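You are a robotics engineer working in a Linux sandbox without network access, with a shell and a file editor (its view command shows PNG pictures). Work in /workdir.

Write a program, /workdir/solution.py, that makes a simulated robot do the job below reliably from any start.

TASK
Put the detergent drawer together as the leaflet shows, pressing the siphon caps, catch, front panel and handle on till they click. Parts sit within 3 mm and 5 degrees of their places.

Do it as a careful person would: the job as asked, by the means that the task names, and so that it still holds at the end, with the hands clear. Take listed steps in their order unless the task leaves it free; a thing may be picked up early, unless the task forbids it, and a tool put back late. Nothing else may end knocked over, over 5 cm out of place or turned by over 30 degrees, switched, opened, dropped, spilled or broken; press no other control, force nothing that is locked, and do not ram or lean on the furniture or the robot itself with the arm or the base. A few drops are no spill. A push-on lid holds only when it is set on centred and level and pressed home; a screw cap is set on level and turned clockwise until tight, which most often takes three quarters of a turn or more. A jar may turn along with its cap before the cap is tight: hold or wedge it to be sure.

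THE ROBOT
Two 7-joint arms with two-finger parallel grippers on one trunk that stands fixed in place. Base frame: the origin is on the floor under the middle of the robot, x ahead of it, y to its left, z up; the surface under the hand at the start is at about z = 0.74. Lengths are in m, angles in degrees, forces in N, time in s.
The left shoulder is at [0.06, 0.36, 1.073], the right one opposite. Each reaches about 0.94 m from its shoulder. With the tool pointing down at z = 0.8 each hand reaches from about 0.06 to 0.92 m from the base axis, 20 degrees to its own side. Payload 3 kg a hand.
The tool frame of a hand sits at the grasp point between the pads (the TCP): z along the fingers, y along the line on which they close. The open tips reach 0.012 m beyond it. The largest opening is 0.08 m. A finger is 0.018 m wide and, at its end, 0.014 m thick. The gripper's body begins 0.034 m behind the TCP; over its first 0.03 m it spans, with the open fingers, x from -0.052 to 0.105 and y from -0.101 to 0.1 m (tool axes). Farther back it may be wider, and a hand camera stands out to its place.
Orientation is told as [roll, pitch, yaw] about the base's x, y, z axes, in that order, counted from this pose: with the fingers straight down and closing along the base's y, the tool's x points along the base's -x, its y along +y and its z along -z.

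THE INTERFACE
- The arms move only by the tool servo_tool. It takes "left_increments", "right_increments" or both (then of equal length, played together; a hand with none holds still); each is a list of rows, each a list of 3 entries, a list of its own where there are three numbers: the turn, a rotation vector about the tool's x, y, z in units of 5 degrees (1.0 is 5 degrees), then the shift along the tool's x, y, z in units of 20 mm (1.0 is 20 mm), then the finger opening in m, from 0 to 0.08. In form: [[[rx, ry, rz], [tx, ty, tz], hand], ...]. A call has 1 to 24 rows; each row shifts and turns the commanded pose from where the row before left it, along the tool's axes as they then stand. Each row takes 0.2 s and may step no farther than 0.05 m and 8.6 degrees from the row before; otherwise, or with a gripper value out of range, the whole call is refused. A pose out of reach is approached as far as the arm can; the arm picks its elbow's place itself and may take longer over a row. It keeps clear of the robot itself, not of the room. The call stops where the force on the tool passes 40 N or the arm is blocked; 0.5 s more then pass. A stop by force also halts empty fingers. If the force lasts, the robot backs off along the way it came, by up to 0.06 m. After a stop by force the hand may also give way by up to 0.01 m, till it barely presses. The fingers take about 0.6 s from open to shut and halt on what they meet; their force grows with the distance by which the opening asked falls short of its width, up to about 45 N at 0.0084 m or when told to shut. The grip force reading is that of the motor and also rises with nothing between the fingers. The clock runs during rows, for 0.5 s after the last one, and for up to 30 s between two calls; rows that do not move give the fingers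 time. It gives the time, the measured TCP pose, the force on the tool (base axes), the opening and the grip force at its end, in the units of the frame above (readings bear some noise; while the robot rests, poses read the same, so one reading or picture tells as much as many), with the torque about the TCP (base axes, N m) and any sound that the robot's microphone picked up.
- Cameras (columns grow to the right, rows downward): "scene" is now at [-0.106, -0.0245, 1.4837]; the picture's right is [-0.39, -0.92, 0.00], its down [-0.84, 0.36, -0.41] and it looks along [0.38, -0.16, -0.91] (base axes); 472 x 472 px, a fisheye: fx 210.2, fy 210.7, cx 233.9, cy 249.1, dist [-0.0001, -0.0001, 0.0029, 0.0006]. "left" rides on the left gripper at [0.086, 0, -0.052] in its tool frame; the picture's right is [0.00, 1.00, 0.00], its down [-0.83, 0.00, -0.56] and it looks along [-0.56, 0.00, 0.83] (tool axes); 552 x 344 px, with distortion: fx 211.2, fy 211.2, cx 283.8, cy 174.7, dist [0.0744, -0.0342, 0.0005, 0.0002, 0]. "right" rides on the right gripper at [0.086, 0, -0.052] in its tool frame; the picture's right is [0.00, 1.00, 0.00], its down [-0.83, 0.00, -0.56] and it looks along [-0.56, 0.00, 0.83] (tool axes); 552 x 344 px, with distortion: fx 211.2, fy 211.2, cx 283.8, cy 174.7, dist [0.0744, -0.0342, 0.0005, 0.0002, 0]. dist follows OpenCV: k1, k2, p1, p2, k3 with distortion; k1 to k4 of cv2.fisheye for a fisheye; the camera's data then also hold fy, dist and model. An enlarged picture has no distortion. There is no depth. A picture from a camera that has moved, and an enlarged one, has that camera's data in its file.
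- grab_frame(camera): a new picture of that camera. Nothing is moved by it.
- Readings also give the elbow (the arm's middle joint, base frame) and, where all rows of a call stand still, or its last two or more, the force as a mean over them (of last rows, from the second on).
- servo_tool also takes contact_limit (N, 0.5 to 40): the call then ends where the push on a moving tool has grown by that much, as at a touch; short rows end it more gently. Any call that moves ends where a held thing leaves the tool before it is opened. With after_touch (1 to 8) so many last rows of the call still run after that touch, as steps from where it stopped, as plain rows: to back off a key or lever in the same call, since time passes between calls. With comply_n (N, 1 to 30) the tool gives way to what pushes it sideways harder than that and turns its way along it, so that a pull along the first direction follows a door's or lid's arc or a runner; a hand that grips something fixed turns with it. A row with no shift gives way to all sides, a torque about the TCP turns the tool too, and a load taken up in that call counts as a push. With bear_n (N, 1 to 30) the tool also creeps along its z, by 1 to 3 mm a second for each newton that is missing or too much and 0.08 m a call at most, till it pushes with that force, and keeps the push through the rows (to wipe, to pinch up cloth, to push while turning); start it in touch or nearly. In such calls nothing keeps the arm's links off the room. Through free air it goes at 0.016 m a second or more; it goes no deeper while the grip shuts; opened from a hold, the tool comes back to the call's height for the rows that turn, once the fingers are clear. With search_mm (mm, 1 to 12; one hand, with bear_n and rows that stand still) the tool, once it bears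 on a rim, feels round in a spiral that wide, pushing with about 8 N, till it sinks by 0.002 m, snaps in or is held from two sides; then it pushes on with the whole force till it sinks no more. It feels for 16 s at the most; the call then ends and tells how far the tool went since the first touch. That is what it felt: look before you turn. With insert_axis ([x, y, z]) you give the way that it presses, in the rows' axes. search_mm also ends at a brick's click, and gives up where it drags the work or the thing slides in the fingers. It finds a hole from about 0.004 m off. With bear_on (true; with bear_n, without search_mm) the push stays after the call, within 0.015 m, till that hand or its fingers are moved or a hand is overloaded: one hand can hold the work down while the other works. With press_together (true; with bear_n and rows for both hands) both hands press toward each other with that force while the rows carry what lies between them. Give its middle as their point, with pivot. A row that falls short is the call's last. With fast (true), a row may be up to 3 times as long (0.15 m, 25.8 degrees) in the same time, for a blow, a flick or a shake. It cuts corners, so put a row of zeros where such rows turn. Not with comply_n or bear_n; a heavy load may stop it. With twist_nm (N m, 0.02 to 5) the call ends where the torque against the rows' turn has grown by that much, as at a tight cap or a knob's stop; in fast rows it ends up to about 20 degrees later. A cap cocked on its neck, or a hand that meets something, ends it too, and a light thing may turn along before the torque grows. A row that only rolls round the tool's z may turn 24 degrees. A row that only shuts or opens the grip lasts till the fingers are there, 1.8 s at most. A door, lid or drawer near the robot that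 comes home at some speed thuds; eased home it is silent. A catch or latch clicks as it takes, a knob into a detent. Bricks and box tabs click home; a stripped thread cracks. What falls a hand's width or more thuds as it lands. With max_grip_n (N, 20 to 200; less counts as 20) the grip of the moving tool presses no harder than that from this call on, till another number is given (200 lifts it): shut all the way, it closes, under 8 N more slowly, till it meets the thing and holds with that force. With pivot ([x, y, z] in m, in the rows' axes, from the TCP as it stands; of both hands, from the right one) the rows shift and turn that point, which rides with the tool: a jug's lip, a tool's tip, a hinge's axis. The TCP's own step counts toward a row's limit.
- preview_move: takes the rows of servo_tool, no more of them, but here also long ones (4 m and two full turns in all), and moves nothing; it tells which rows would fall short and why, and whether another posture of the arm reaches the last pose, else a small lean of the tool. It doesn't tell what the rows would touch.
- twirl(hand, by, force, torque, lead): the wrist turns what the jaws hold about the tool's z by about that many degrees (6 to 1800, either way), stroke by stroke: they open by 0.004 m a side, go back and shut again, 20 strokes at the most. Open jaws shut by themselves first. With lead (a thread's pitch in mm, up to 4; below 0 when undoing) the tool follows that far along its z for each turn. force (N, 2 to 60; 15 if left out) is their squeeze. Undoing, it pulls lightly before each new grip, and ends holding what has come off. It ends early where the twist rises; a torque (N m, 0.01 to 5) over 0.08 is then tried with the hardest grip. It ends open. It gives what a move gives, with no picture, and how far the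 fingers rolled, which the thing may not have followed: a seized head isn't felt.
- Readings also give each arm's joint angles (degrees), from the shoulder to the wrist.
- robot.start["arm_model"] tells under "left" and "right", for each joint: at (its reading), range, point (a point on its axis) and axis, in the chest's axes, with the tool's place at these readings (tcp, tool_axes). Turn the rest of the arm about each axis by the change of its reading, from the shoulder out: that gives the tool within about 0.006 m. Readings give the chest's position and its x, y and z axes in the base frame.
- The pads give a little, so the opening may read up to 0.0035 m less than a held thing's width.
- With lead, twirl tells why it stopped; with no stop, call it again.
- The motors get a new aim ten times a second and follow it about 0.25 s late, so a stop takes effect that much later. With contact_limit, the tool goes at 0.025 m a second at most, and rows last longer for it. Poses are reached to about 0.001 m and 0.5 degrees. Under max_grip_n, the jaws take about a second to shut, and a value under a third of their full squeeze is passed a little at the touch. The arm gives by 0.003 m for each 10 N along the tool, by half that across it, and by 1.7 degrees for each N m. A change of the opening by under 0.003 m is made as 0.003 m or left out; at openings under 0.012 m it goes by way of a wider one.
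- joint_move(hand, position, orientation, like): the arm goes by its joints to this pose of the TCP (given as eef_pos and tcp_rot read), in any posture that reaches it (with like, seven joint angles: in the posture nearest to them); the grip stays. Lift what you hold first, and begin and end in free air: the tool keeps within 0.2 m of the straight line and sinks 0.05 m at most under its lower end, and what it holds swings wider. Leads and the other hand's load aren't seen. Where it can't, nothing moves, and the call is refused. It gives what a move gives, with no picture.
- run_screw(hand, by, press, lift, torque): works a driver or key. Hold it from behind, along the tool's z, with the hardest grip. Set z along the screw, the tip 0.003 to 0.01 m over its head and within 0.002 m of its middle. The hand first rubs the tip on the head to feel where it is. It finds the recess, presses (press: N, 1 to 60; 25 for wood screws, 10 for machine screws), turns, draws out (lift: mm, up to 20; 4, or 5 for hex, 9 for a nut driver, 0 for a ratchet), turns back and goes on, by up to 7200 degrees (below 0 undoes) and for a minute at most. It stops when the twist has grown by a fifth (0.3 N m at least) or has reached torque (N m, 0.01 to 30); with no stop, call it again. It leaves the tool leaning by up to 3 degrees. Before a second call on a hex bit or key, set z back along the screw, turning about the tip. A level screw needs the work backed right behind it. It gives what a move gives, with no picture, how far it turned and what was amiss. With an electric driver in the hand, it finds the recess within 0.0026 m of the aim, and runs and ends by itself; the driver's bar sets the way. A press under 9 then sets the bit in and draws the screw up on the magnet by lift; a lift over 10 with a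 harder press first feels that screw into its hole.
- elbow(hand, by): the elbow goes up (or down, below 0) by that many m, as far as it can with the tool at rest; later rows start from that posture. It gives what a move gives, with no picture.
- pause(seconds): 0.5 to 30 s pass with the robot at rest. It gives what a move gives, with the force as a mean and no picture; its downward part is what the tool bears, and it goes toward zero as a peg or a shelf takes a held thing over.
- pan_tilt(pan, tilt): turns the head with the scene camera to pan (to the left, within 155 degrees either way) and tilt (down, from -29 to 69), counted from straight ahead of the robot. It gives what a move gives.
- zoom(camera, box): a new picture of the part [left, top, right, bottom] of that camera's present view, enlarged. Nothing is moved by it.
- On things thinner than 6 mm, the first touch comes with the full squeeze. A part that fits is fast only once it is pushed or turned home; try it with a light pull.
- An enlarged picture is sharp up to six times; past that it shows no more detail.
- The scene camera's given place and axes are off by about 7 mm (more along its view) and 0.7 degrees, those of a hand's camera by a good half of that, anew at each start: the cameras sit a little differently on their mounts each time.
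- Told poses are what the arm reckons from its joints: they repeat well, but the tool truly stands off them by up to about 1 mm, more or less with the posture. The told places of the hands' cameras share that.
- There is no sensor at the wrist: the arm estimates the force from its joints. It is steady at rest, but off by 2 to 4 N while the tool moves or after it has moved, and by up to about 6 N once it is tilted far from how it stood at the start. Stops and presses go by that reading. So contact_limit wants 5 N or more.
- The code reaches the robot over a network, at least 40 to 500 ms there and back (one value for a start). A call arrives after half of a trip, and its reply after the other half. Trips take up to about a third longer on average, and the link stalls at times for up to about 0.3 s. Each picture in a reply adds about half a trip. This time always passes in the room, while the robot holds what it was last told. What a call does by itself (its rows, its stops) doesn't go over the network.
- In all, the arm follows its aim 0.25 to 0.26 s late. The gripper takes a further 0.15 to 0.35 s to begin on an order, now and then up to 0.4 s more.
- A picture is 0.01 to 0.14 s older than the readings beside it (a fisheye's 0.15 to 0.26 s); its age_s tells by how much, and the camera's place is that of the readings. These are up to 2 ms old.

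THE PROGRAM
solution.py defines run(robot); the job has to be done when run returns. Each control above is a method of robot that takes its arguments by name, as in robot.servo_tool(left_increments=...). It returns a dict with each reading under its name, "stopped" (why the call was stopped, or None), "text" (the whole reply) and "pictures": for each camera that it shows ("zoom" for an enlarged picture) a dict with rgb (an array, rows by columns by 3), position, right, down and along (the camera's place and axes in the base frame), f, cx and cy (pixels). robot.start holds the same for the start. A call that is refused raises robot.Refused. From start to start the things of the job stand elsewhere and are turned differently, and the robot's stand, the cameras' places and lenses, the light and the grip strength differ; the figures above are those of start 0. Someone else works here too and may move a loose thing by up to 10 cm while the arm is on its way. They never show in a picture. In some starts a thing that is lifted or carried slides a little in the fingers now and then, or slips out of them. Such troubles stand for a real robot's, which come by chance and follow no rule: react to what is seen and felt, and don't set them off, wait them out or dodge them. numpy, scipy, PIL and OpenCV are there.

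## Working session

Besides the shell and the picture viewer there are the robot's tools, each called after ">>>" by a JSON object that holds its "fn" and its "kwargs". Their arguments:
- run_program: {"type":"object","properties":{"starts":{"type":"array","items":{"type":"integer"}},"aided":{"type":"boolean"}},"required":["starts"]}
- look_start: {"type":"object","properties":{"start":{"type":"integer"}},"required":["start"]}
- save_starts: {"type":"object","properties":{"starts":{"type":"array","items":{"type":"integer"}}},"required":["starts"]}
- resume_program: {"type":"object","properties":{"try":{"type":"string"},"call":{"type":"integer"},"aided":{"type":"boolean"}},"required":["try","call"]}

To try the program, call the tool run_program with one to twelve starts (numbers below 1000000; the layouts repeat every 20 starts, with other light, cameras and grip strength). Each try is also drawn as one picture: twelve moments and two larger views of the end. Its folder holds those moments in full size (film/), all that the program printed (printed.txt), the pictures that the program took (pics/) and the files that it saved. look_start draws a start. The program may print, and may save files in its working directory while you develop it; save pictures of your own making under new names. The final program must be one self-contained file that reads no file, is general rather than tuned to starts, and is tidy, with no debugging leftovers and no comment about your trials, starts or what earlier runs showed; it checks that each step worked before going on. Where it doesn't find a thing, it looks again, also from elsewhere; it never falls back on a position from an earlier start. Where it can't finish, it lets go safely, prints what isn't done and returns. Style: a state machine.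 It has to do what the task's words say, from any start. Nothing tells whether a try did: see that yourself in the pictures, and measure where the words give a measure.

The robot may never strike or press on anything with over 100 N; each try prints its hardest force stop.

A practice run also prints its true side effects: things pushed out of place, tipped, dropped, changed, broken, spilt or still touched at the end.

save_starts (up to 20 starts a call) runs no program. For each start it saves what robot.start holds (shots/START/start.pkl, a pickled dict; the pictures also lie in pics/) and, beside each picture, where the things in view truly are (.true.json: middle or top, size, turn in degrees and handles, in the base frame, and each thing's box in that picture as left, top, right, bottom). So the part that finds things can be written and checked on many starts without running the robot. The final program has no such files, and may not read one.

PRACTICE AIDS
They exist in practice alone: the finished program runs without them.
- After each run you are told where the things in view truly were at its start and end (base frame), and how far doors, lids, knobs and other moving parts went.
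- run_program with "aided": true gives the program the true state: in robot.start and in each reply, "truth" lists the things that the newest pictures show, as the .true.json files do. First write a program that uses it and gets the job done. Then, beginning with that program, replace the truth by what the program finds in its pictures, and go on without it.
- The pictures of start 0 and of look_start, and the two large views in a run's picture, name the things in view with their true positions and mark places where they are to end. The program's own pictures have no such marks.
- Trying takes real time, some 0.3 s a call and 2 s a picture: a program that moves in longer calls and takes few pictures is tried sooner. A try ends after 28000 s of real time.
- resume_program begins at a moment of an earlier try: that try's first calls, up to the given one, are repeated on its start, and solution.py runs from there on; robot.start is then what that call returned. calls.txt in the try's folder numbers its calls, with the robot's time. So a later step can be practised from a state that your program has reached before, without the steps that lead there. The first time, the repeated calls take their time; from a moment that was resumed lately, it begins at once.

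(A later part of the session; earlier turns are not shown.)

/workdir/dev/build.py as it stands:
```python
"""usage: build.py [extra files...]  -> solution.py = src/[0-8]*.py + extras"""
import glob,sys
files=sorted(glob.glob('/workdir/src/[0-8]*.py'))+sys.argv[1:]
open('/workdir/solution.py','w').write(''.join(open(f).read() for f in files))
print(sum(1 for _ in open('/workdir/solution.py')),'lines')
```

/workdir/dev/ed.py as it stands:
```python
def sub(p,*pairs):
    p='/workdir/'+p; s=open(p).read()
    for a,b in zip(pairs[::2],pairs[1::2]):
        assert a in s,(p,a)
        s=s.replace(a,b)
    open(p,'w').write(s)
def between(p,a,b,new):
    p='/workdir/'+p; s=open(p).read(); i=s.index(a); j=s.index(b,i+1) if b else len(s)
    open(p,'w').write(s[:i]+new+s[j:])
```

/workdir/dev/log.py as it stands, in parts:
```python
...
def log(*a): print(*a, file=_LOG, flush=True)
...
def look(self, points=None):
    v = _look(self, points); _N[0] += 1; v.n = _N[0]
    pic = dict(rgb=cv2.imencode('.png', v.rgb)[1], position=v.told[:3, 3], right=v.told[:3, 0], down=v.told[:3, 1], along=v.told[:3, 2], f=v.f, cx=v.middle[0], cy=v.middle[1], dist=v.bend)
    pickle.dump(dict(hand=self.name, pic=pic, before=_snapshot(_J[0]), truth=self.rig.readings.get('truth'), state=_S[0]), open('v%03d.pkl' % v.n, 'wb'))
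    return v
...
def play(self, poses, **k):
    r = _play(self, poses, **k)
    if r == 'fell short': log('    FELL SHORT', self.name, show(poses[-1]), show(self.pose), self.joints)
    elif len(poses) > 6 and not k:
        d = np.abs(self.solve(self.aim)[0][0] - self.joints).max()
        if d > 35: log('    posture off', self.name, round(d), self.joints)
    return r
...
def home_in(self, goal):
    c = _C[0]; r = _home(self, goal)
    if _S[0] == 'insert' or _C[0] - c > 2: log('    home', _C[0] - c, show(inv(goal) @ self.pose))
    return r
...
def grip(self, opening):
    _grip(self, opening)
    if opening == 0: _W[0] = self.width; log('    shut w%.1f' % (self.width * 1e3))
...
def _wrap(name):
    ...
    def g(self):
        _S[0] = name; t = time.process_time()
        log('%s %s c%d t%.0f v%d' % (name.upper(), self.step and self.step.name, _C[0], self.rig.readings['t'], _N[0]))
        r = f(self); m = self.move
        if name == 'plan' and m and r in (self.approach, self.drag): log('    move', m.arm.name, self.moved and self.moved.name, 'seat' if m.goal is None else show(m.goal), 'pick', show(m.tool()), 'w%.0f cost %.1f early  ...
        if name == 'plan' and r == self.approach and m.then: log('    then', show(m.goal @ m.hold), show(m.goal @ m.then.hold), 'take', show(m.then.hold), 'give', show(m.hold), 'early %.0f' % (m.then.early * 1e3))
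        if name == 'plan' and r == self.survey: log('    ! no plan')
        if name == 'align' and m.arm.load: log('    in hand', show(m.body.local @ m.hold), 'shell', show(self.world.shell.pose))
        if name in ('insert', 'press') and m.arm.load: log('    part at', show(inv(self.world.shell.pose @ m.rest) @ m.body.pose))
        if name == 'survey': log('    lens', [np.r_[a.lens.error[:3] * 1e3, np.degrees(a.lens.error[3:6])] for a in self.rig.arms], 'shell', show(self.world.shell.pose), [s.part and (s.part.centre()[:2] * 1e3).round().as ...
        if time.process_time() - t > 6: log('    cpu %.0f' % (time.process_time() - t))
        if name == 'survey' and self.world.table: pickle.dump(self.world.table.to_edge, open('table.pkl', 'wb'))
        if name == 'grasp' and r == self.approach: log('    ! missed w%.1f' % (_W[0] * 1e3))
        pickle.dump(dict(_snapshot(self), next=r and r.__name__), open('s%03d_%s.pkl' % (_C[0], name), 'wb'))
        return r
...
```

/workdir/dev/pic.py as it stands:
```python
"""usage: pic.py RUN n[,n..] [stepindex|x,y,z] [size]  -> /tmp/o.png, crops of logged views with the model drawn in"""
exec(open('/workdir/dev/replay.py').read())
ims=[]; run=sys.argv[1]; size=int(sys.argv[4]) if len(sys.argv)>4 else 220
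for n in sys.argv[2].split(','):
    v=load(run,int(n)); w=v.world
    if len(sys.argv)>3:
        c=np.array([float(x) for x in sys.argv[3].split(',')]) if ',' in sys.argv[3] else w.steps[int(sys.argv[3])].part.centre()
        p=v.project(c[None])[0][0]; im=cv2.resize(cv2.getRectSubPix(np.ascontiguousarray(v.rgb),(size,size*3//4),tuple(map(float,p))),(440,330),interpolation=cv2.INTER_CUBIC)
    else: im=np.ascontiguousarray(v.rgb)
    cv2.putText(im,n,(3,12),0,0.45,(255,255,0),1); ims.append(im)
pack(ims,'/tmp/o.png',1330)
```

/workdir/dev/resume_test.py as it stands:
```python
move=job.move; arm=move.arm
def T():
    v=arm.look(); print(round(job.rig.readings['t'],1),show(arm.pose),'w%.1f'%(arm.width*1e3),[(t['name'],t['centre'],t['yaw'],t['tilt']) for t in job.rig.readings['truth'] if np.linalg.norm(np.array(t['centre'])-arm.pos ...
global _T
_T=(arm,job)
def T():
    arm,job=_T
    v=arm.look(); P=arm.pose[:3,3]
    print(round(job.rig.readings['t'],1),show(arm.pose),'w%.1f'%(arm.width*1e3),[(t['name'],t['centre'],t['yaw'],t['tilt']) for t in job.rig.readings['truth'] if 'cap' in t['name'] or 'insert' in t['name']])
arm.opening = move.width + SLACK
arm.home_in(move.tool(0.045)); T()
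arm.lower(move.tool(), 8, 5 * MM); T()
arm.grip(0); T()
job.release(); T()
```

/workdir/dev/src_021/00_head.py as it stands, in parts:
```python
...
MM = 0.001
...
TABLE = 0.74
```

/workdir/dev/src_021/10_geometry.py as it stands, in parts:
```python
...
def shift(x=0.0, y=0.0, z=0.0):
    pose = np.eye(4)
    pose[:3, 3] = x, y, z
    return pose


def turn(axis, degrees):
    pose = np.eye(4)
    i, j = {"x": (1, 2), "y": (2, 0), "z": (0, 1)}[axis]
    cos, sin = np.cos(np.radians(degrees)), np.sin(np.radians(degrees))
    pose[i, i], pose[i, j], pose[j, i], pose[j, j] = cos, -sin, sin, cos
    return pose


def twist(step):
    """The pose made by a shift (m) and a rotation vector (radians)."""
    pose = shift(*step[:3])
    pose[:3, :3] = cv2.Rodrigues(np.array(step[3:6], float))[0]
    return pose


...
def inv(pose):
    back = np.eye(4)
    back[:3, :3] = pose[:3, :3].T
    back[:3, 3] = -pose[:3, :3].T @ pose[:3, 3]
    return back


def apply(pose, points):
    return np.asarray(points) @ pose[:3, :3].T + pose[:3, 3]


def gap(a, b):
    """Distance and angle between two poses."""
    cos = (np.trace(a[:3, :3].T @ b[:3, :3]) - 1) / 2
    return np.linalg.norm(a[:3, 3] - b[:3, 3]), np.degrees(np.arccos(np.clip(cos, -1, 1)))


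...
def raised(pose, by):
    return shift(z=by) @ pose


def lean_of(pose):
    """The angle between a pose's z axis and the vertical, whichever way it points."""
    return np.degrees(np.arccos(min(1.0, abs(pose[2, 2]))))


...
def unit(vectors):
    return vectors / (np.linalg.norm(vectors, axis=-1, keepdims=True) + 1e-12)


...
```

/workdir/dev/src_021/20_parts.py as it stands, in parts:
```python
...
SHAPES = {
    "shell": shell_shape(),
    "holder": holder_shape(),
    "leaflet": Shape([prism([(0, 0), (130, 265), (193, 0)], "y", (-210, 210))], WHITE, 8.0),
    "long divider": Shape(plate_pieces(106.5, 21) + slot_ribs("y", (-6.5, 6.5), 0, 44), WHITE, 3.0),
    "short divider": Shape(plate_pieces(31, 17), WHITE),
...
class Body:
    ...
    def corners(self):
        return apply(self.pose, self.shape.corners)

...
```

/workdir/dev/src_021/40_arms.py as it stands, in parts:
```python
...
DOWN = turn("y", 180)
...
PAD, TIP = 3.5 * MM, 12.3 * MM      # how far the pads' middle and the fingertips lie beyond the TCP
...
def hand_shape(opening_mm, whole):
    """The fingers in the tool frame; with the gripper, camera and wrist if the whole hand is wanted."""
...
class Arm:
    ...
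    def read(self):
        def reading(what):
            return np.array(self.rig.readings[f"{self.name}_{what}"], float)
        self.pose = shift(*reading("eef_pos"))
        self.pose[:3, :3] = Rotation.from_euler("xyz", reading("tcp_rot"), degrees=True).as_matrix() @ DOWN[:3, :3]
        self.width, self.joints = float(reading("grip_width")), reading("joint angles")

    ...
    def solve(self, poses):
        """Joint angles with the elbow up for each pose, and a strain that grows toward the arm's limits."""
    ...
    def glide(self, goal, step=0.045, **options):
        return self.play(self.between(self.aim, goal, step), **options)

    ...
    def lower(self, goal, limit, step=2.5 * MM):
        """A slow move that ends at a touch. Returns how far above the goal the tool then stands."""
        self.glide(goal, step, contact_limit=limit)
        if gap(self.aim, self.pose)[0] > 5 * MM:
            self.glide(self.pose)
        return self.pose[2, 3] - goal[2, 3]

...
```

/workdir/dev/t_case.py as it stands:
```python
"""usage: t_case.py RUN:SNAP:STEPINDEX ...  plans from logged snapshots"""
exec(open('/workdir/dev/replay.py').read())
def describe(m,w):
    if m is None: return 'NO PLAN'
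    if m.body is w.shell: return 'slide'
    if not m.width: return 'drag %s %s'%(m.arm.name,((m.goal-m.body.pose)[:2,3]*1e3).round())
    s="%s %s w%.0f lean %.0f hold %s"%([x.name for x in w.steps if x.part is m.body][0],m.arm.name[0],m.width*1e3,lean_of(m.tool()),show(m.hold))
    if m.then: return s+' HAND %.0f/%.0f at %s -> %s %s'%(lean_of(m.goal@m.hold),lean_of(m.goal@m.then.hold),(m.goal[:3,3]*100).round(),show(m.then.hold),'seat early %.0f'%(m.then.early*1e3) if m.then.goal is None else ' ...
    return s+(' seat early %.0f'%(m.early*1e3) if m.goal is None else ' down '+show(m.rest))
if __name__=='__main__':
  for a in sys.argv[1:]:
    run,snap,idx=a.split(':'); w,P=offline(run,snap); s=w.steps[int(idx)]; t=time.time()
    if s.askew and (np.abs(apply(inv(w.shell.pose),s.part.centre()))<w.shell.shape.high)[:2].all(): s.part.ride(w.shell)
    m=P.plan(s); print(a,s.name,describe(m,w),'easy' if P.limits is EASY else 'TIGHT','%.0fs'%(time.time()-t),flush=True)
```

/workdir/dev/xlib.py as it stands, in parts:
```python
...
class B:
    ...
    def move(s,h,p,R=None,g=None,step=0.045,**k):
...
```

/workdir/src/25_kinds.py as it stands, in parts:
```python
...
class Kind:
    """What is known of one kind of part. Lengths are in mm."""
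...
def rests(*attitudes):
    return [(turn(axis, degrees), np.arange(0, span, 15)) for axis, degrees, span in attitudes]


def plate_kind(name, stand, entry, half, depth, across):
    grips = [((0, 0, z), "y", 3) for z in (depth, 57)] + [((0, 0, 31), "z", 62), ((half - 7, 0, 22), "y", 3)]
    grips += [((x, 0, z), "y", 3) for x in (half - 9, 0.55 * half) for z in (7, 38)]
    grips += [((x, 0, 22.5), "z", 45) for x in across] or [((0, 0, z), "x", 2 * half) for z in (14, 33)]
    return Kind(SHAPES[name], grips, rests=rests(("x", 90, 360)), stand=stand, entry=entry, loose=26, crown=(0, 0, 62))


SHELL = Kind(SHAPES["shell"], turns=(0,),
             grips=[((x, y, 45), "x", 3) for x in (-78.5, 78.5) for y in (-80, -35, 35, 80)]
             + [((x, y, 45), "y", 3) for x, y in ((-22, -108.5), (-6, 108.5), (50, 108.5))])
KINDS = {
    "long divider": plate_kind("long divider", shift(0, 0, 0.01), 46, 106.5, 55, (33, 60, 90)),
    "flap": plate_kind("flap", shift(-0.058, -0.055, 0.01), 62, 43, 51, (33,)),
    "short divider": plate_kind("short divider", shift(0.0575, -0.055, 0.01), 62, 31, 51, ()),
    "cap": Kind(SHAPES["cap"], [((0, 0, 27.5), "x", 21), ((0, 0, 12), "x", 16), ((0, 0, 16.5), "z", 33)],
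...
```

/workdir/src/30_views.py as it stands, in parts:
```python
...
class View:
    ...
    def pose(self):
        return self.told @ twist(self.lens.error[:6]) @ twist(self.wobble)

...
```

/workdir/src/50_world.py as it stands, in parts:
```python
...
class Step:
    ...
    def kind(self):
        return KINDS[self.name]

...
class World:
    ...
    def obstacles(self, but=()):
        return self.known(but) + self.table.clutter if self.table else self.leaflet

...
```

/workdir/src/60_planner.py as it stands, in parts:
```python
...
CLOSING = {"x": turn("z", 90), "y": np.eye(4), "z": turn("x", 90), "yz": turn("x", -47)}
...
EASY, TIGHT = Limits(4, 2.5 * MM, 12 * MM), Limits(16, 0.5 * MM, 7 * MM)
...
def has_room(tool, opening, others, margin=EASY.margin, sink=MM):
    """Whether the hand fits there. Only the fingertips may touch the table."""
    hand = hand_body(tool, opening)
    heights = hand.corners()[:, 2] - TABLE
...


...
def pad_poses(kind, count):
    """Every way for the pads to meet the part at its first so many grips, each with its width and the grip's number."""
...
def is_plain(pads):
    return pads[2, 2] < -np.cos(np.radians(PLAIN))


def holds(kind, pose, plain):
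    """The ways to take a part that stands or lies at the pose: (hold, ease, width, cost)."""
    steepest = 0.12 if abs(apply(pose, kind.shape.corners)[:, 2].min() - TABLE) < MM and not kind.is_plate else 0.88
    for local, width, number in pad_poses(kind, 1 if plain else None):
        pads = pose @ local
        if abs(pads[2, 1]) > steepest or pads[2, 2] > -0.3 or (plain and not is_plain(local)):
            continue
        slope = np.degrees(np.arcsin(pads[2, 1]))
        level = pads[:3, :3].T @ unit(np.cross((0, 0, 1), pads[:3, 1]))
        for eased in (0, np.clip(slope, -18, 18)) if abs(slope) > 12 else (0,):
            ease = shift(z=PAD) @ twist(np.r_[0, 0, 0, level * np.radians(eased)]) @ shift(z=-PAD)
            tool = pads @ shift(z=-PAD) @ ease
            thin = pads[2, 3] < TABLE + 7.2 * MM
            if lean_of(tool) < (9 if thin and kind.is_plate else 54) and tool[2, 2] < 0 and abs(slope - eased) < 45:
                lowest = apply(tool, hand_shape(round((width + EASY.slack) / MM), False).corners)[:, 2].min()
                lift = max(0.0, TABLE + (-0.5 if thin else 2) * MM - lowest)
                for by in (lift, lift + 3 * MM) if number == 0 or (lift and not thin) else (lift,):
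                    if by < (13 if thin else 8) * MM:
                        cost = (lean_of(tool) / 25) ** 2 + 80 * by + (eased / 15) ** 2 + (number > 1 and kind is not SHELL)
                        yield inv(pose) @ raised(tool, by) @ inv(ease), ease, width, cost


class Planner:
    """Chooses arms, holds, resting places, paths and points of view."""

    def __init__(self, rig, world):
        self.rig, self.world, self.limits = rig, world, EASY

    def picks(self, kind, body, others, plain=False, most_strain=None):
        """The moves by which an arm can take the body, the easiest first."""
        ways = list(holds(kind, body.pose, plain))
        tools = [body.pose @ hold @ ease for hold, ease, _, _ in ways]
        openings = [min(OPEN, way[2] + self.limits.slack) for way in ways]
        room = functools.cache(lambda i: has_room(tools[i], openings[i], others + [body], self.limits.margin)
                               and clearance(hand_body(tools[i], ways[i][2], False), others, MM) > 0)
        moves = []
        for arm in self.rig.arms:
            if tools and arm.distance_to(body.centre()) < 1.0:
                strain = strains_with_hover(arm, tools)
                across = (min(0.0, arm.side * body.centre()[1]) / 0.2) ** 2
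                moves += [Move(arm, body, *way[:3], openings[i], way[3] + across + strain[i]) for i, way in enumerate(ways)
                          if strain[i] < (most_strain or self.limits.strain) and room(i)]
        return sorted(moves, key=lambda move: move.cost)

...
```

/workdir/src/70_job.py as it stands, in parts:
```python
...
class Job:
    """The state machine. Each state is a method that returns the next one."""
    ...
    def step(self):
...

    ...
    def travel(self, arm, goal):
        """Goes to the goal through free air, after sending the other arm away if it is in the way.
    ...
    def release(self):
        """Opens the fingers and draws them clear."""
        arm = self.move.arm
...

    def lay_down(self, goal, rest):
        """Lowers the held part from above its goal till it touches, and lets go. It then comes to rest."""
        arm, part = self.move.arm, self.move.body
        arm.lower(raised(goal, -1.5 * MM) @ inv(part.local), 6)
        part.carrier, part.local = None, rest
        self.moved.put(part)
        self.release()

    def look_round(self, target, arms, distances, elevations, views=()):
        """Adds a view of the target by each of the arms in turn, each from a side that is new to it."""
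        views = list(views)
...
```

```bash
cd /workdir; cp -r src dev/src_022b; cat > /tmp/e.py <<'EOF'
exec(open('/workdir/dev/ed.py').read())
between('src/25_kinds.py','def plate_kind','SHELL = Kind','''def plate_kind(name, stand, entry, half, tab, depth):
    """A plate may be pinched by its faces near the rim, or from edge to edge."""
    grips = [((0, 0, z), "y", 3) for z in (depth, 57)] + [((half - 7, 0, 22), "y", 3), ((0, 0, 57), "x", 2 * tab - 1)]
    grips += [((x, 0, z), "y", 3) for x in (half - 9, 0.55 * half) for z in (7, 38)]
    grips += [((x, 0, 31), "z", 62) for x in (0, 12)] + [((x, 0, 22.5), "z", 45) for x in np.arange(tab + 12, half, 19)]
    grips += [((0, 0, z), "x", 2 * half) for z in (9, 22, 35) if half < 35]
    return Kind(SHAPES[name], grips, rests=rests(("x", 90, 360)), stand=stand, entry=entry, loose=26, crown=(0, 0, 62))


''')
sub('src/25_kinds.py','46, 106.5, 55, (33, 60, 90))','46, 106.5, 21, 55)','62, 43, 51, (33,))','62, 43, 21.5, 51)','62, 31, 51, ())','62, 31, 17, 51)')
between('src/60_planner.py','def holds(','class Planner','''def holds(kind, pose, plain):
    """The ways to take a part that stands or lies at the pose: (hold, ease, width, cost)."""
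    grounded = abs(apply(pose, kind.shape.corners)[:, 2].min() - TABLE) < MM
    steepest = 0.12 if grounded and not kind.is_plate else 0.88
    for local, width, number in pad_poses(kind, 1 if plain else None):
        pads = pose @ local
        if abs(pads[2, 1]) > steepest or pads[2, 2] > -0.3 or (plain and not is_plain(local)):
            continue
        slope, thin = np.degrees(np.arcsin(pads[2, 1])), pads[2, 3] < TABLE + 7.2 * MM
        level = pads[:3, :3].T @ unit(np.cross((0, 0, 1), pads[:3, 1]))
        for eased in {0, np.clip(slope, -9, 9), np.clip(slope, -18, 18)} if abs(slope) > 5 else (0,):
            ease = shift(z=PAD) @ twist(np.r_[0, 0, 0, level * np.radians(eased)]) @ shift(z=-PAD)
            tool = pads @ shift(z=-PAD) @ ease
            if lean_of(tool) < (9 if thin and kind.is_plate else 54) and tool[2, 2] < 0 and abs(slope - eased) < 45:
                lowest = apply(tool, hand_shape(round((width + EASY.slack) / MM), False).corners)[:, 2].min()
                lift = max(0.0, TABLE + (-0.5 if thin else 2) * MM - lowest)
                extra = 2 if not (grounded or plain) else int(number == 0 or (lift > 0 and not thin))
                for by in lift + 3 * MM * np.arange(extra + 1):
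                    if by + width / 2 * abs(np.sin(np.radians(eased))) < (13 if thin else 8) * MM:
                        cost = (lean_of(tool) / 25) ** 2 + 80 * by + (eased / 15) ** 2 + (number > 1 and kind is not SHELL)
                        yield inv(pose) @ raised(tool, by) @ inv(ease), ease, width, cost


''')
EOF
python3 /tmp/e.py; python3 dev/build.py dev/log.py; timeout 500 python3 dev/t_case.py 022_start116:s059_search:1 022_start116:s121_search:1 019_start83:s044_search:0
```

```text
2408 lines
022_start116:s059_search:1 flap flap l w42 lean 16 hold [-0.0 -7.7 62.4 | 180.00 -45.00 90.00] seat early 13 easy 0s
022_start116:s121_search:1 flap flap l w42 lean 15 hold [0.0 7.7 62.5 | -180.00 -45.00 -90.00] seat early 13 easy 0s
019_start83:s044_search:0 long divider NO PLAN TIGHT 9s
```

```bash
cd /workdir; echo '022_start116 s059_search' > dev/resume_at.txt; python3 dev/build.py dev/log.py dev/resume.py; ls runs/022_start116 | head -40 | tr '\n' ' '; grep -n "c59\|c58" runs/022_start116/log.txt | head
```

```text
2444 lines
calls.txt film film.png log.txt pics printed.txt s018_plan.pkl s018_survey.pkl s022_approach.pkl s026_grasp.pkl s027_lift.pkl s028_carry.pkl s032_align.pkl s035_insert.pkl s035_press.pkl s037_let_go.pkl s039_check.pkl s039_plan.pkl s041_approach.pkl s045_grasp.pkl s046_lift.pkl s048_dropped.pkl s059_plan.pkl s059_search.pkl s062_approach.pkl s065_grasp.pkl s069_plan.pkl s069_slide.pkl s073_drag.pkl s083_search.pkl s110_plan.pkl s110_survey.pkl s121_plan.pkl s121_search.pkl s129_plan.pkl s129_survey.pkl s137_plan.pkl s137_survey.pkl s145_plan.pkl s145_survey.pkl 49:PLAN flap c59 t119 v18
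52:APPROACH flap c59 t119 v18
```

>>> {"fn": "resume_program", "kwargs": {"try": "022_start116", "call": 59, "aided": true}}

```text
start 116: the program ran to its end; ended at 421 s after 142 calls; force stops 0; side effects: none; picture: runs/023_start116/film.png
truly, at the start (base frame, m): drawer shell middle [0.68, 0.023, 0.765], turned 93.0 degrees; long divider middle [0.622, 0.258, 0.781], turned 2.0 degrees; short divider middle [0.569, 0.199, 0.781], turned -88.0 degrees; liquid flap middle [0.564, 0.314, 0.781], turned -88.0 degrees; softener insert middle [0.785, -0.157, 0.77], turned 172.0 degrees; siphon cap middle [0.644, -0.203, 0.749], turned -94.0 degrees; siphon cap middle [0.603, -0.208, 0.756], turned -69.0 degrees; stop catch middle [0.702, -0.231, 0.755], turned -82.0 degrees; front panel middle [0.68, 0.261, 0.788], turned -88.0 degrees; pull handle middle [0.788, -0.31, 0.754], turned 122.0 degrees; slotted holder middle [0.622, 0.258, 0.757], turned -88.0 degrees; leaflet middle [0.984, -0.119, 0.873], turned -94.0 degrees
truly, at the end (base frame, m): drawer shell middle [0.68, 0.023, 0.765], turned 93.0 degrees; long divider middle [0.677, 0.035, 0.775], turned 93.0 degrees; short divider middle [0.525, 0.198, 0.781], turned -93.0 degrees; liquid flap middle [0.561, 0.203, 0.766], turned -93.0 degrees; softener insert middle [0.785, -0.157, 0.77], turned 172.0 degrees; siphon cap middle [0.644, -0.203, 0.749], turned -94.0 degrees; siphon cap middle [0.603, -0.208, 0.756], turned -69.0 degrees; stop catch middle [0.702, -0.231, 0.755], turned -82.0 degrees; front panel middle [0.64, 0.251, 0.788], turned -92.0 degrees; pull handle middle [0.788, -0.31, 0.754], turned 122.0 degrees; slotted holder middle [0.582, 0.251, 0.757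], turned -93.0 degrees
Not done: flap, short divider, cap, cap, insert, catch, panel, handle
```

```bash
cd /workdir; cut -c1-260 runs/023_start116/log.txt | head -70
```

```text
PLAN flap c59 t119 v0
    move left flap seat pick [628.5 199.4 789.3 | -179.9 15.9 -1.1] w42 cost 19.4 early 13
APPROACH flap c59 t119 v0
    fit flap [1] 0.61 [-0.2 -0.2 -0.3 | -0.0 0.0 -0.0]
GRASP flap c62 t126 v1
    c64 l servo {'contact_limit': 8} z49.5 F [1.6 0.4 0. ] w54.1 
    shut w0.0
    ! missed w0.0
APPROACH flap c67 t135 v1
    fit flap [2] 0.22 [-1.2 -2.3 -2.7 | -0.4 -0.1 1.1]
SEARCH flap c70 t137 v2
    find flap [3, 4, 5, 6] [601. 201. 760.] ('[573.1 202.5 752.3 | 60.8 -0.2 92.0]', array([600., 203., 767.]), 'tilt 61') truth [([0.601, 0.204, 0.766], -88.0, 62)]
    ! askew
    cpu 9
PLAN flap c80 t156 v6
    move left flap seat pick [623.7 204.1 789.5 | -179.8 15.8 2.0] w42 cost 19.4 early 13
APPROACH flap c80 t156 v6
    fit flap [7] 0.56 [-0.1 0.3 -0.5 | 0.4 -0.1 -0.2]
GRASP flap c82 t170 v7
    c84 l servo {'contact_limit': 8} z49.9 F [ 1.9  0.8 -0.3] w53.7 
    shut w0.0
    ! missed w0.0
APPROACH flap c87 t179 v7
    fit flap [8] 0.53 [1.3 0.1 -0.4 | 0.1 -0.1 -0.1]
GRASP flap c89 t181 v8
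    c92 l servo {'contact_limit': 8} z48.7 F [1.2 0.3 1. ] w54.1 
    shut w0.0
    ! missed w0.0
APPROACH flap c95 t190 v8
    fit flap [9] 0.42 [1.4 0.2 -0.2 | 0.2 -0.0 0.2]
GRASP flap c97 t192 v9
    c99 l servo {'contact_limit': 8} z49.0 F [0.5 0.4 1.1] w54.1 
    shut w0.0
    ! missed w0.0
APPROACH flap c102 t201 v9
    fit flap [10] 0.37 [1.3 1.2 -1.3 | 0.3 -0.0 -0.0]
GRASP flap c104 t203 v10
    c106 l servo {'contact_limit': 8} z49.6 F [2.6 1.4 0.1] w54.1 
    shut w0.0
    ! missed w0.0
APPROACH flap c109 t212 v10
    fit flap [11] 0.35 [0.3 0.1 -0.2 | 0.0 -0.0 -0.0]
GRASP flap c112 t214 v11
    home 3 [-0.9 0.4 0.2 | 0.0 0.1 0.1]
    c116 l servo {'contact_limit': 8} z48.8 F [1.  1.4 1.1] w54.1 
    shut w0.0
    ! missed w0.0
APPROACH flap c119 t225 v11
    fit flap [12] 0.08 [-0.1 -1.4 1.7 | -0.4 -0.1 -0.4]
SEARCH flap c122 t227 v12
    find flap [13, 14, 15, 16] [599. 207. 760.] ('[559.0 204.2 752.3 | 60.2 -0.2 89.1]', array([586., 204., 768.]), 'tilt 60') truth [([0.587, 0.204, 0.766], -91.0, 62)]
    ! askew
    cpu 10
PLAN flap c133 t247 v16
    move left flap seat pick [609.7 203.3 789.9 | -179.8 22.7 -0.8] w42 cost 14.3 early 0
APPROACH flap c133 t247 v16
    fit flap [17] 0.50 [-0.5 -0.5 0.6 | 0.1 -0.0 -0.2]
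GRASP flap c135 t261 v17
    c137 l servo {'contact_limit': 8} z49.6 F [ 2.6  0.3 -0.6] w54.1 
    shut w0.0
    ! missed w0.0
APPROACH flap c140 t270 v17
    fit flap [18] 0.00 [-0.0 -0.0 0.0 | 0.0 -0.0 -0.0]
SEARCH flap c143 t272 v18
    find flap [19, 20, 21, 22] [587. 203. 760.] ('[546.6 198.9 752.4 | 60.2 -0.1 88.3]', array([574., 198., 768.]), 'tilt 60') truth [([0.575, 0.198, 0.766], -92.0, 62)]
    ! askew
    cpu 10
PLAN flap c153 t291 v22
    move left flap seat pick [597.4 197.3 789.9 | -179.9 22.7 -1.6] w42 cost 14.3 early 0
APPROACH flap c153 t291 v22
```

View /workdir/runs/023_start116/film.png

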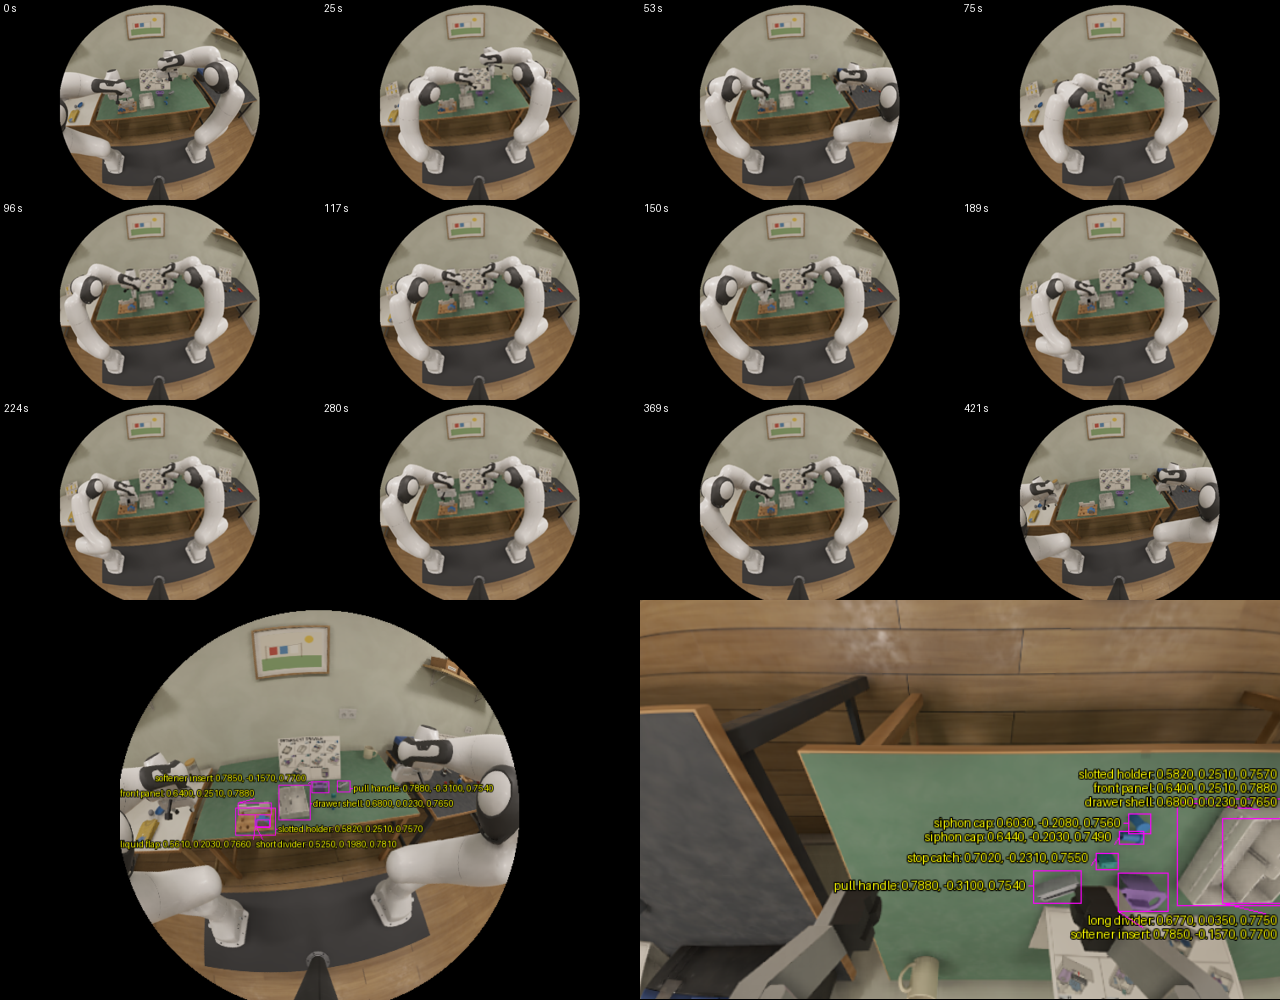

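```bash
cd /workdir; cat > dev/resume_test.py <<'EOF'
w=job.world; s=w.steps[1]; arm=job.rig.arms[0]
for tipz,force,lean in ((46.5,200,0),(52,200,0),(46.5,20,0),(52,20,0),(49,200,30)):
    opts=[s.part.pose@shift(0,0,(tipz+8.8)*MM)@CLOSING['x']@DOWN@turn('y',lean)@turn('z',f)@shift(z=-PAD) for f in (0,180)]
    tool=min(opts,key=lambda t:arm.solve(t)[1][0]+(not has_room(t,0.055,w.obstacles(but=[s.part])))*100)
    arm.opening=0.055
    job.travel(arm,raised(tool,0.05)); arm.home_in(raised(tool,0.03)); arm.lower(tool,8,5*MM)
    arm.opening=0.0; arm.play([arm.aim]*2,max_grip_n=force); w1=arm.width; arm.play([arm.aim]*10); 
    log('TEST',tipz,force,lean,'width %.1f -> %.1f'%(w1*1e3,arm.width*1e3),job.rig.readings['left_grip_force'],job.rig.readings['left_contact_force'])
    arm.look(s.part.corners()); arm.look(s.part.corners())
    arm.grip(0.055); arm.glide(raised(tool,0.05))
EOF
echo '022_start116 s039_plan test' > dev/resume_at.txt; python3 dev/build.py dev/log.py dev/resume.py
```

```text
2444 lines
```

>>> {"fn": "resume_program", "kwargs": {"try": "022_start116", "call": 39, "aided": true}}

```text
start 116: the program ran to its end; ended at 80 s after 0 calls; force stops 0; side effects: none; picture: runs/024_start116/film.png
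truly, at the start (base frame, m): drawer shell middle [0.68, 0.023, 0.765], turned 93.0 degrees; long divider middle [0.622, 0.258, 0.781], turned 2.0 degrees; short divider middle [0.569, 0.199, 0.781], turned -88.0 degrees; liquid flap middle [0.564, 0.314, 0.781], turned -88.0 degrees; softener insert middle [0.785, -0.157, 0.77], turned 172.0 degrees; siphon cap middle [0.644, -0.203, 0.749], turned -94.0 degrees; siphon cap middle [0.603, -0.208, 0.756], turned -69.0 degrees; stop catch middle [0.702, -0.231, 0.755], turned -82.0 degrees; front panel middle [0.68, 0.261, 0.788], turned -88.0 degrees; pull handle middle [0.788, -0.31, 0.754], turned 122.0 degrees; slotted holder middle [0.622, 0.258, 0.757], turned -88.0 degrees; leaflet middle [0.984, -0.119, 0.873], turned -94.0 degrees
truly, at the end (base frame, m): drawer shell middle [0.68, 0.023, 0.765], turned 93.0 degrees; long divider middle [0.677, 0.035, 0.775], turned 93.0 degrees; short divider middle [0.569, 0.199, 0.781], turned -88.0 degrees; liquid flap middle [0.564, 0.314, 0.781], turned -88.0 degrees; softener insert middle [0.785, -0.157, 0.77], turned 172.0 degrees; siphon cap middle [0.644, -0.203, 0.749], turned -94.0 degrees; siphon cap middle [0.603, -0.208, 0.756], turned -69.0 degrees; stop catch middle [0.702, -0.231, 0.755], turned -82.0 degrees; front panel middle [0.68, 0.261, 0.788], turned -88.0 degrees; pull handle middle [0.788, -0.31, 0.754], turned 122.0 degrees; slotted holder middle [0.621, 0.258, 0.757], turned -88.0 degrees; leaflet middle [0.984, -0.119, 0.873], turned -94.0 degrees
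Traceback (most recent call last):
  File "solution.py", line 2441, in run
    if state == 'test': exec(open('/workdir/dev/resume_test.py').read(), globals(), dict(job=job))
                        ~~~~^^^^^^^^^^^^^^^^^^^^^^^^^^^^^^^^^^^^^^^^^^^^^^^^^^^^^^^^^^^^^^^^^^^^^^
  File "<string>", line 4, in <module>
  File "<string>", line 4, in <lambda>
NameError: name 'arm' is not defined. Did you mean: 'Arm'?
```

```bash
cd /workdir; cut -c1-200 runs/024_start116/log.txt | head -40; python3 dev/pic.py 024 2,4,10
```

```text
Traceback (most recent call last):
  File "solution.py", line 2441, in run
    if state == 'test': exec(open('/workdir/dev/resume_test.py').read(), globals(), dict(job=job))
                        ~~~~^^^^^^^^^^^^^^^^^^^^^^^^^^^^^^^^^^^^^^^^^^^^^^^^^^^^^^^^^^^^^^^^^^^^^^
  File "<string>", line 4, in <module>
  File "<string>", line 4, in <lambda>
NameError: name 'arm' is not defined. Did you mean: 'Arm'?

END t80 calls 39 views 0 cpu 1 real 0Traceback (most recent call last):
  File "/workdir/dev/pic.py", line 5, in <module>
    v=load(run,int(n)); w=v.world
  File "<string>", line 14, in load
IndexError: list index out of range
```

```bash
cd /workdir; sed -i "s/read(), globals(), dict(job=job))/read(), {**globals(), 'job': job})/" dev/resume.py; python3 dev/build.py dev/log.py dev/resume.py
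```

```text
2444 lines
```

>>> {"fn": "resume_program", "kwargs": {"try": "022_start116", "call": 39, "aided": true}}

```text
start 116: the program ran to its end; ended at 140 s after 48 calls; force stops 0; side effects: none; picture: runs/025_start116/film.png
truly, at the start (base frame, m): drawer shell middle [0.68, 0.023, 0.765], turned 93.0 degrees; long divider middle [0.622, 0.258, 0.781], turned 2.0 degrees; short divider middle [0.569, 0.199, 0.781], turned -88.0 degrees; liquid flap middle [0.564, 0.314, 0.781], turned -88.0 degrees; softener insert middle [0.785, -0.157, 0.77], turned 172.0 degrees; siphon cap middle [0.644, -0.203, 0.749], turned -94.0 degrees; siphon cap middle [0.603, -0.208, 0.756], turned -69.0 degrees; stop catch middle [0.702, -0.231, 0.755], turned -82.0 degrees; front panel middle [0.68, 0.261, 0.788], turned -88.0 degrees; pull handle middle [0.788, -0.31, 0.754], turned 122.0 degrees; slotted holder middle [0.622, 0.258, 0.757], turned -88.0 degrees; leaflet middle [0.984, -0.119, 0.873], turned -94.0 degrees
truly, at the end (base frame, m): drawer shell middle [0.68, 0.023, 0.765], turned 93.0 degrees; long divider middle [0.677, 0.035, 0.775], turned 93.0 degrees; short divider middle [0.549, 0.2, 0.781], turned -82.0 degrees; liquid flap middle [0.531, 0.322, 0.781], turned -82.0 degrees; softener insert middle [0.785, -0.157, 0.77], turned 172.0 degrees; siphon cap middle [0.644, -0.203, 0.749], turned -94.0 degrees; siphon cap middle [0.603, -0.208, 0.756], turned -69.0 degrees; stop catch middle [0.702, -0.231, 0.755], turned -82.0 degrees; front panel middle [0.653, 0.272, 0.788], turned -82.0 degrees; pull handle middle [0.788, -0.31, 0.754], turned 122.0 degrees; slotted holder middle [0.595, 0.264, 0.757], turned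 -82.0 degrees; leaflet middle [0.984, -0.119, 0.873], turned -94.0 degrees
```

```bash
cd /workdir; cut -c1-200 runs/025_start116/log.txt | head -40; python3 dev/pic.py 025 2,4,10
```

```text
    c43 l servo {'contact_limit': 8} z68.3 F [1.4 0.7 1.6] w55.1 
    c44 l servo {'max_grip_n': 200} z68.4 F [0.9 0.7 4. ] w41.3 
TEST 46.5 200 0 width 41.3 -> 41.3 38.8 [0.9, 0.7, 3.9]
    c54 l servo {'contact_limit': 8} z73.9 F [ 2.1  0.  -0.2] w55.3 
    c55 l servo {'max_grip_n': 200} z74.2 F [1.4 0.6 0.5] w38.8 
TEST 52 200 0 width 38.8 -> 38.8 37.8 [1.3, 0.4, 0.5]
    c63 l servo {'contact_limit': 8} z68.2 F [1.4 0.  0. ] w54.7 
    c64 l servo {'max_grip_n': 20} z69.3 F [0.1 0.9 2.7] w41.1 
TEST 46.5 20 0 width 41.1 -> 41.1 17.9 [0.3, 0.9, 2.7]
    c72 l servo {'contact_limit': 8} z73.9 F [1.7 1.7 1.5] w55.1 
    c73 l servo {'max_grip_n': 20} z73.8 F [1.7 1.8 1.5] w39.3 
TEST 52 20 0 width 39.3 -> 39.3 18.5 [1.7, 1.7, 1.5]
    c81 l servo {'contact_limit': 8} z70.6 F [1.6 0.2 0.4] w55.3 
    c82 l servo {'max_grip_n': 200} z70.9 F [ 1.2  1.2 -0.6] w0.0 
TEST 49 200 30 width 0.0 -> 0.0 27.9 [1.2, 1.1, -0.5]
END t140 calls 87 views 10 cpu 1 real 57
```

```bash
cd /workdir
cat > /tmp/e.py <<'EOF'
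exec(open('/workdir/dev/ed.py').read())
sub('src/25_kinds.py',', ((0, 0, 57), "x", 2 * tab - 1)]',']')
sub('src/60_planner.py','''        for eased in {0, np.clip(slope, -9, 9), np.clip(slope, -18, 18)} if abs(slope) > 5 else (0,):''',
'''        edgewise = kind.is_plate and width > 0.01
        for eased in (0, np.clip(slope, -18, 18)) if abs(slope) > 12 and not edgewise else (0,):''',
'''                    if by + width / 2 * abs(np.sin(np.radians(eased))) < (13 if thin else 8) * MM:''','''                    if by < (13 if thin else 8) * MM:''',
'''        self.rig, self.world, self.limits = rig, world, EASY
''','''        self.rig, self.world, self.limits = rig, world, EASY
        self.misses = []            # tool poses at which the fingers have shut in vain
''',
'''        moves = []
        for arm in self.rig.arms:
            if tools and''','''        doubts = [3 * sum(np.dot(gap(tool, miss), (1 / 0.012, 1 / 25)) < 1 for miss in self.misses) for tool in tools]
        moves = []
        for arm in self.rig.arms:
            if tools and''','way[3] + across + strain[i])','way[3] + doubts[i] + across + strain[i])')
sub('src/70_job.py','''        self.release()
        return self.approach

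    def slide''','''        self.planner.misses.append(self.move.tool())
        self.release()
        return self.plan

    def slide''')
sub('dev/log.py',"if name == 'grasp' and r == self.approach","if name == 'grasp' and r == self.plan")
open('/workdir/dev/plates_only.py','w').write('''

# ======== practice only: plates only, dropped often
_CHANCE = 0.85
_plan3 = Job.plan
def plan(self):
    while self.step and not self.step.kind.is_plate: self.step.done = True
    return _plan3(self)
Job.plan = plan
MOST_SURVEYS = 2
''')
EOF
python3 /tmp/e.py; python3 dev/build.py dev/log.py dev/inject.py dev/plates_only.py
```

```text
2455 lines
```

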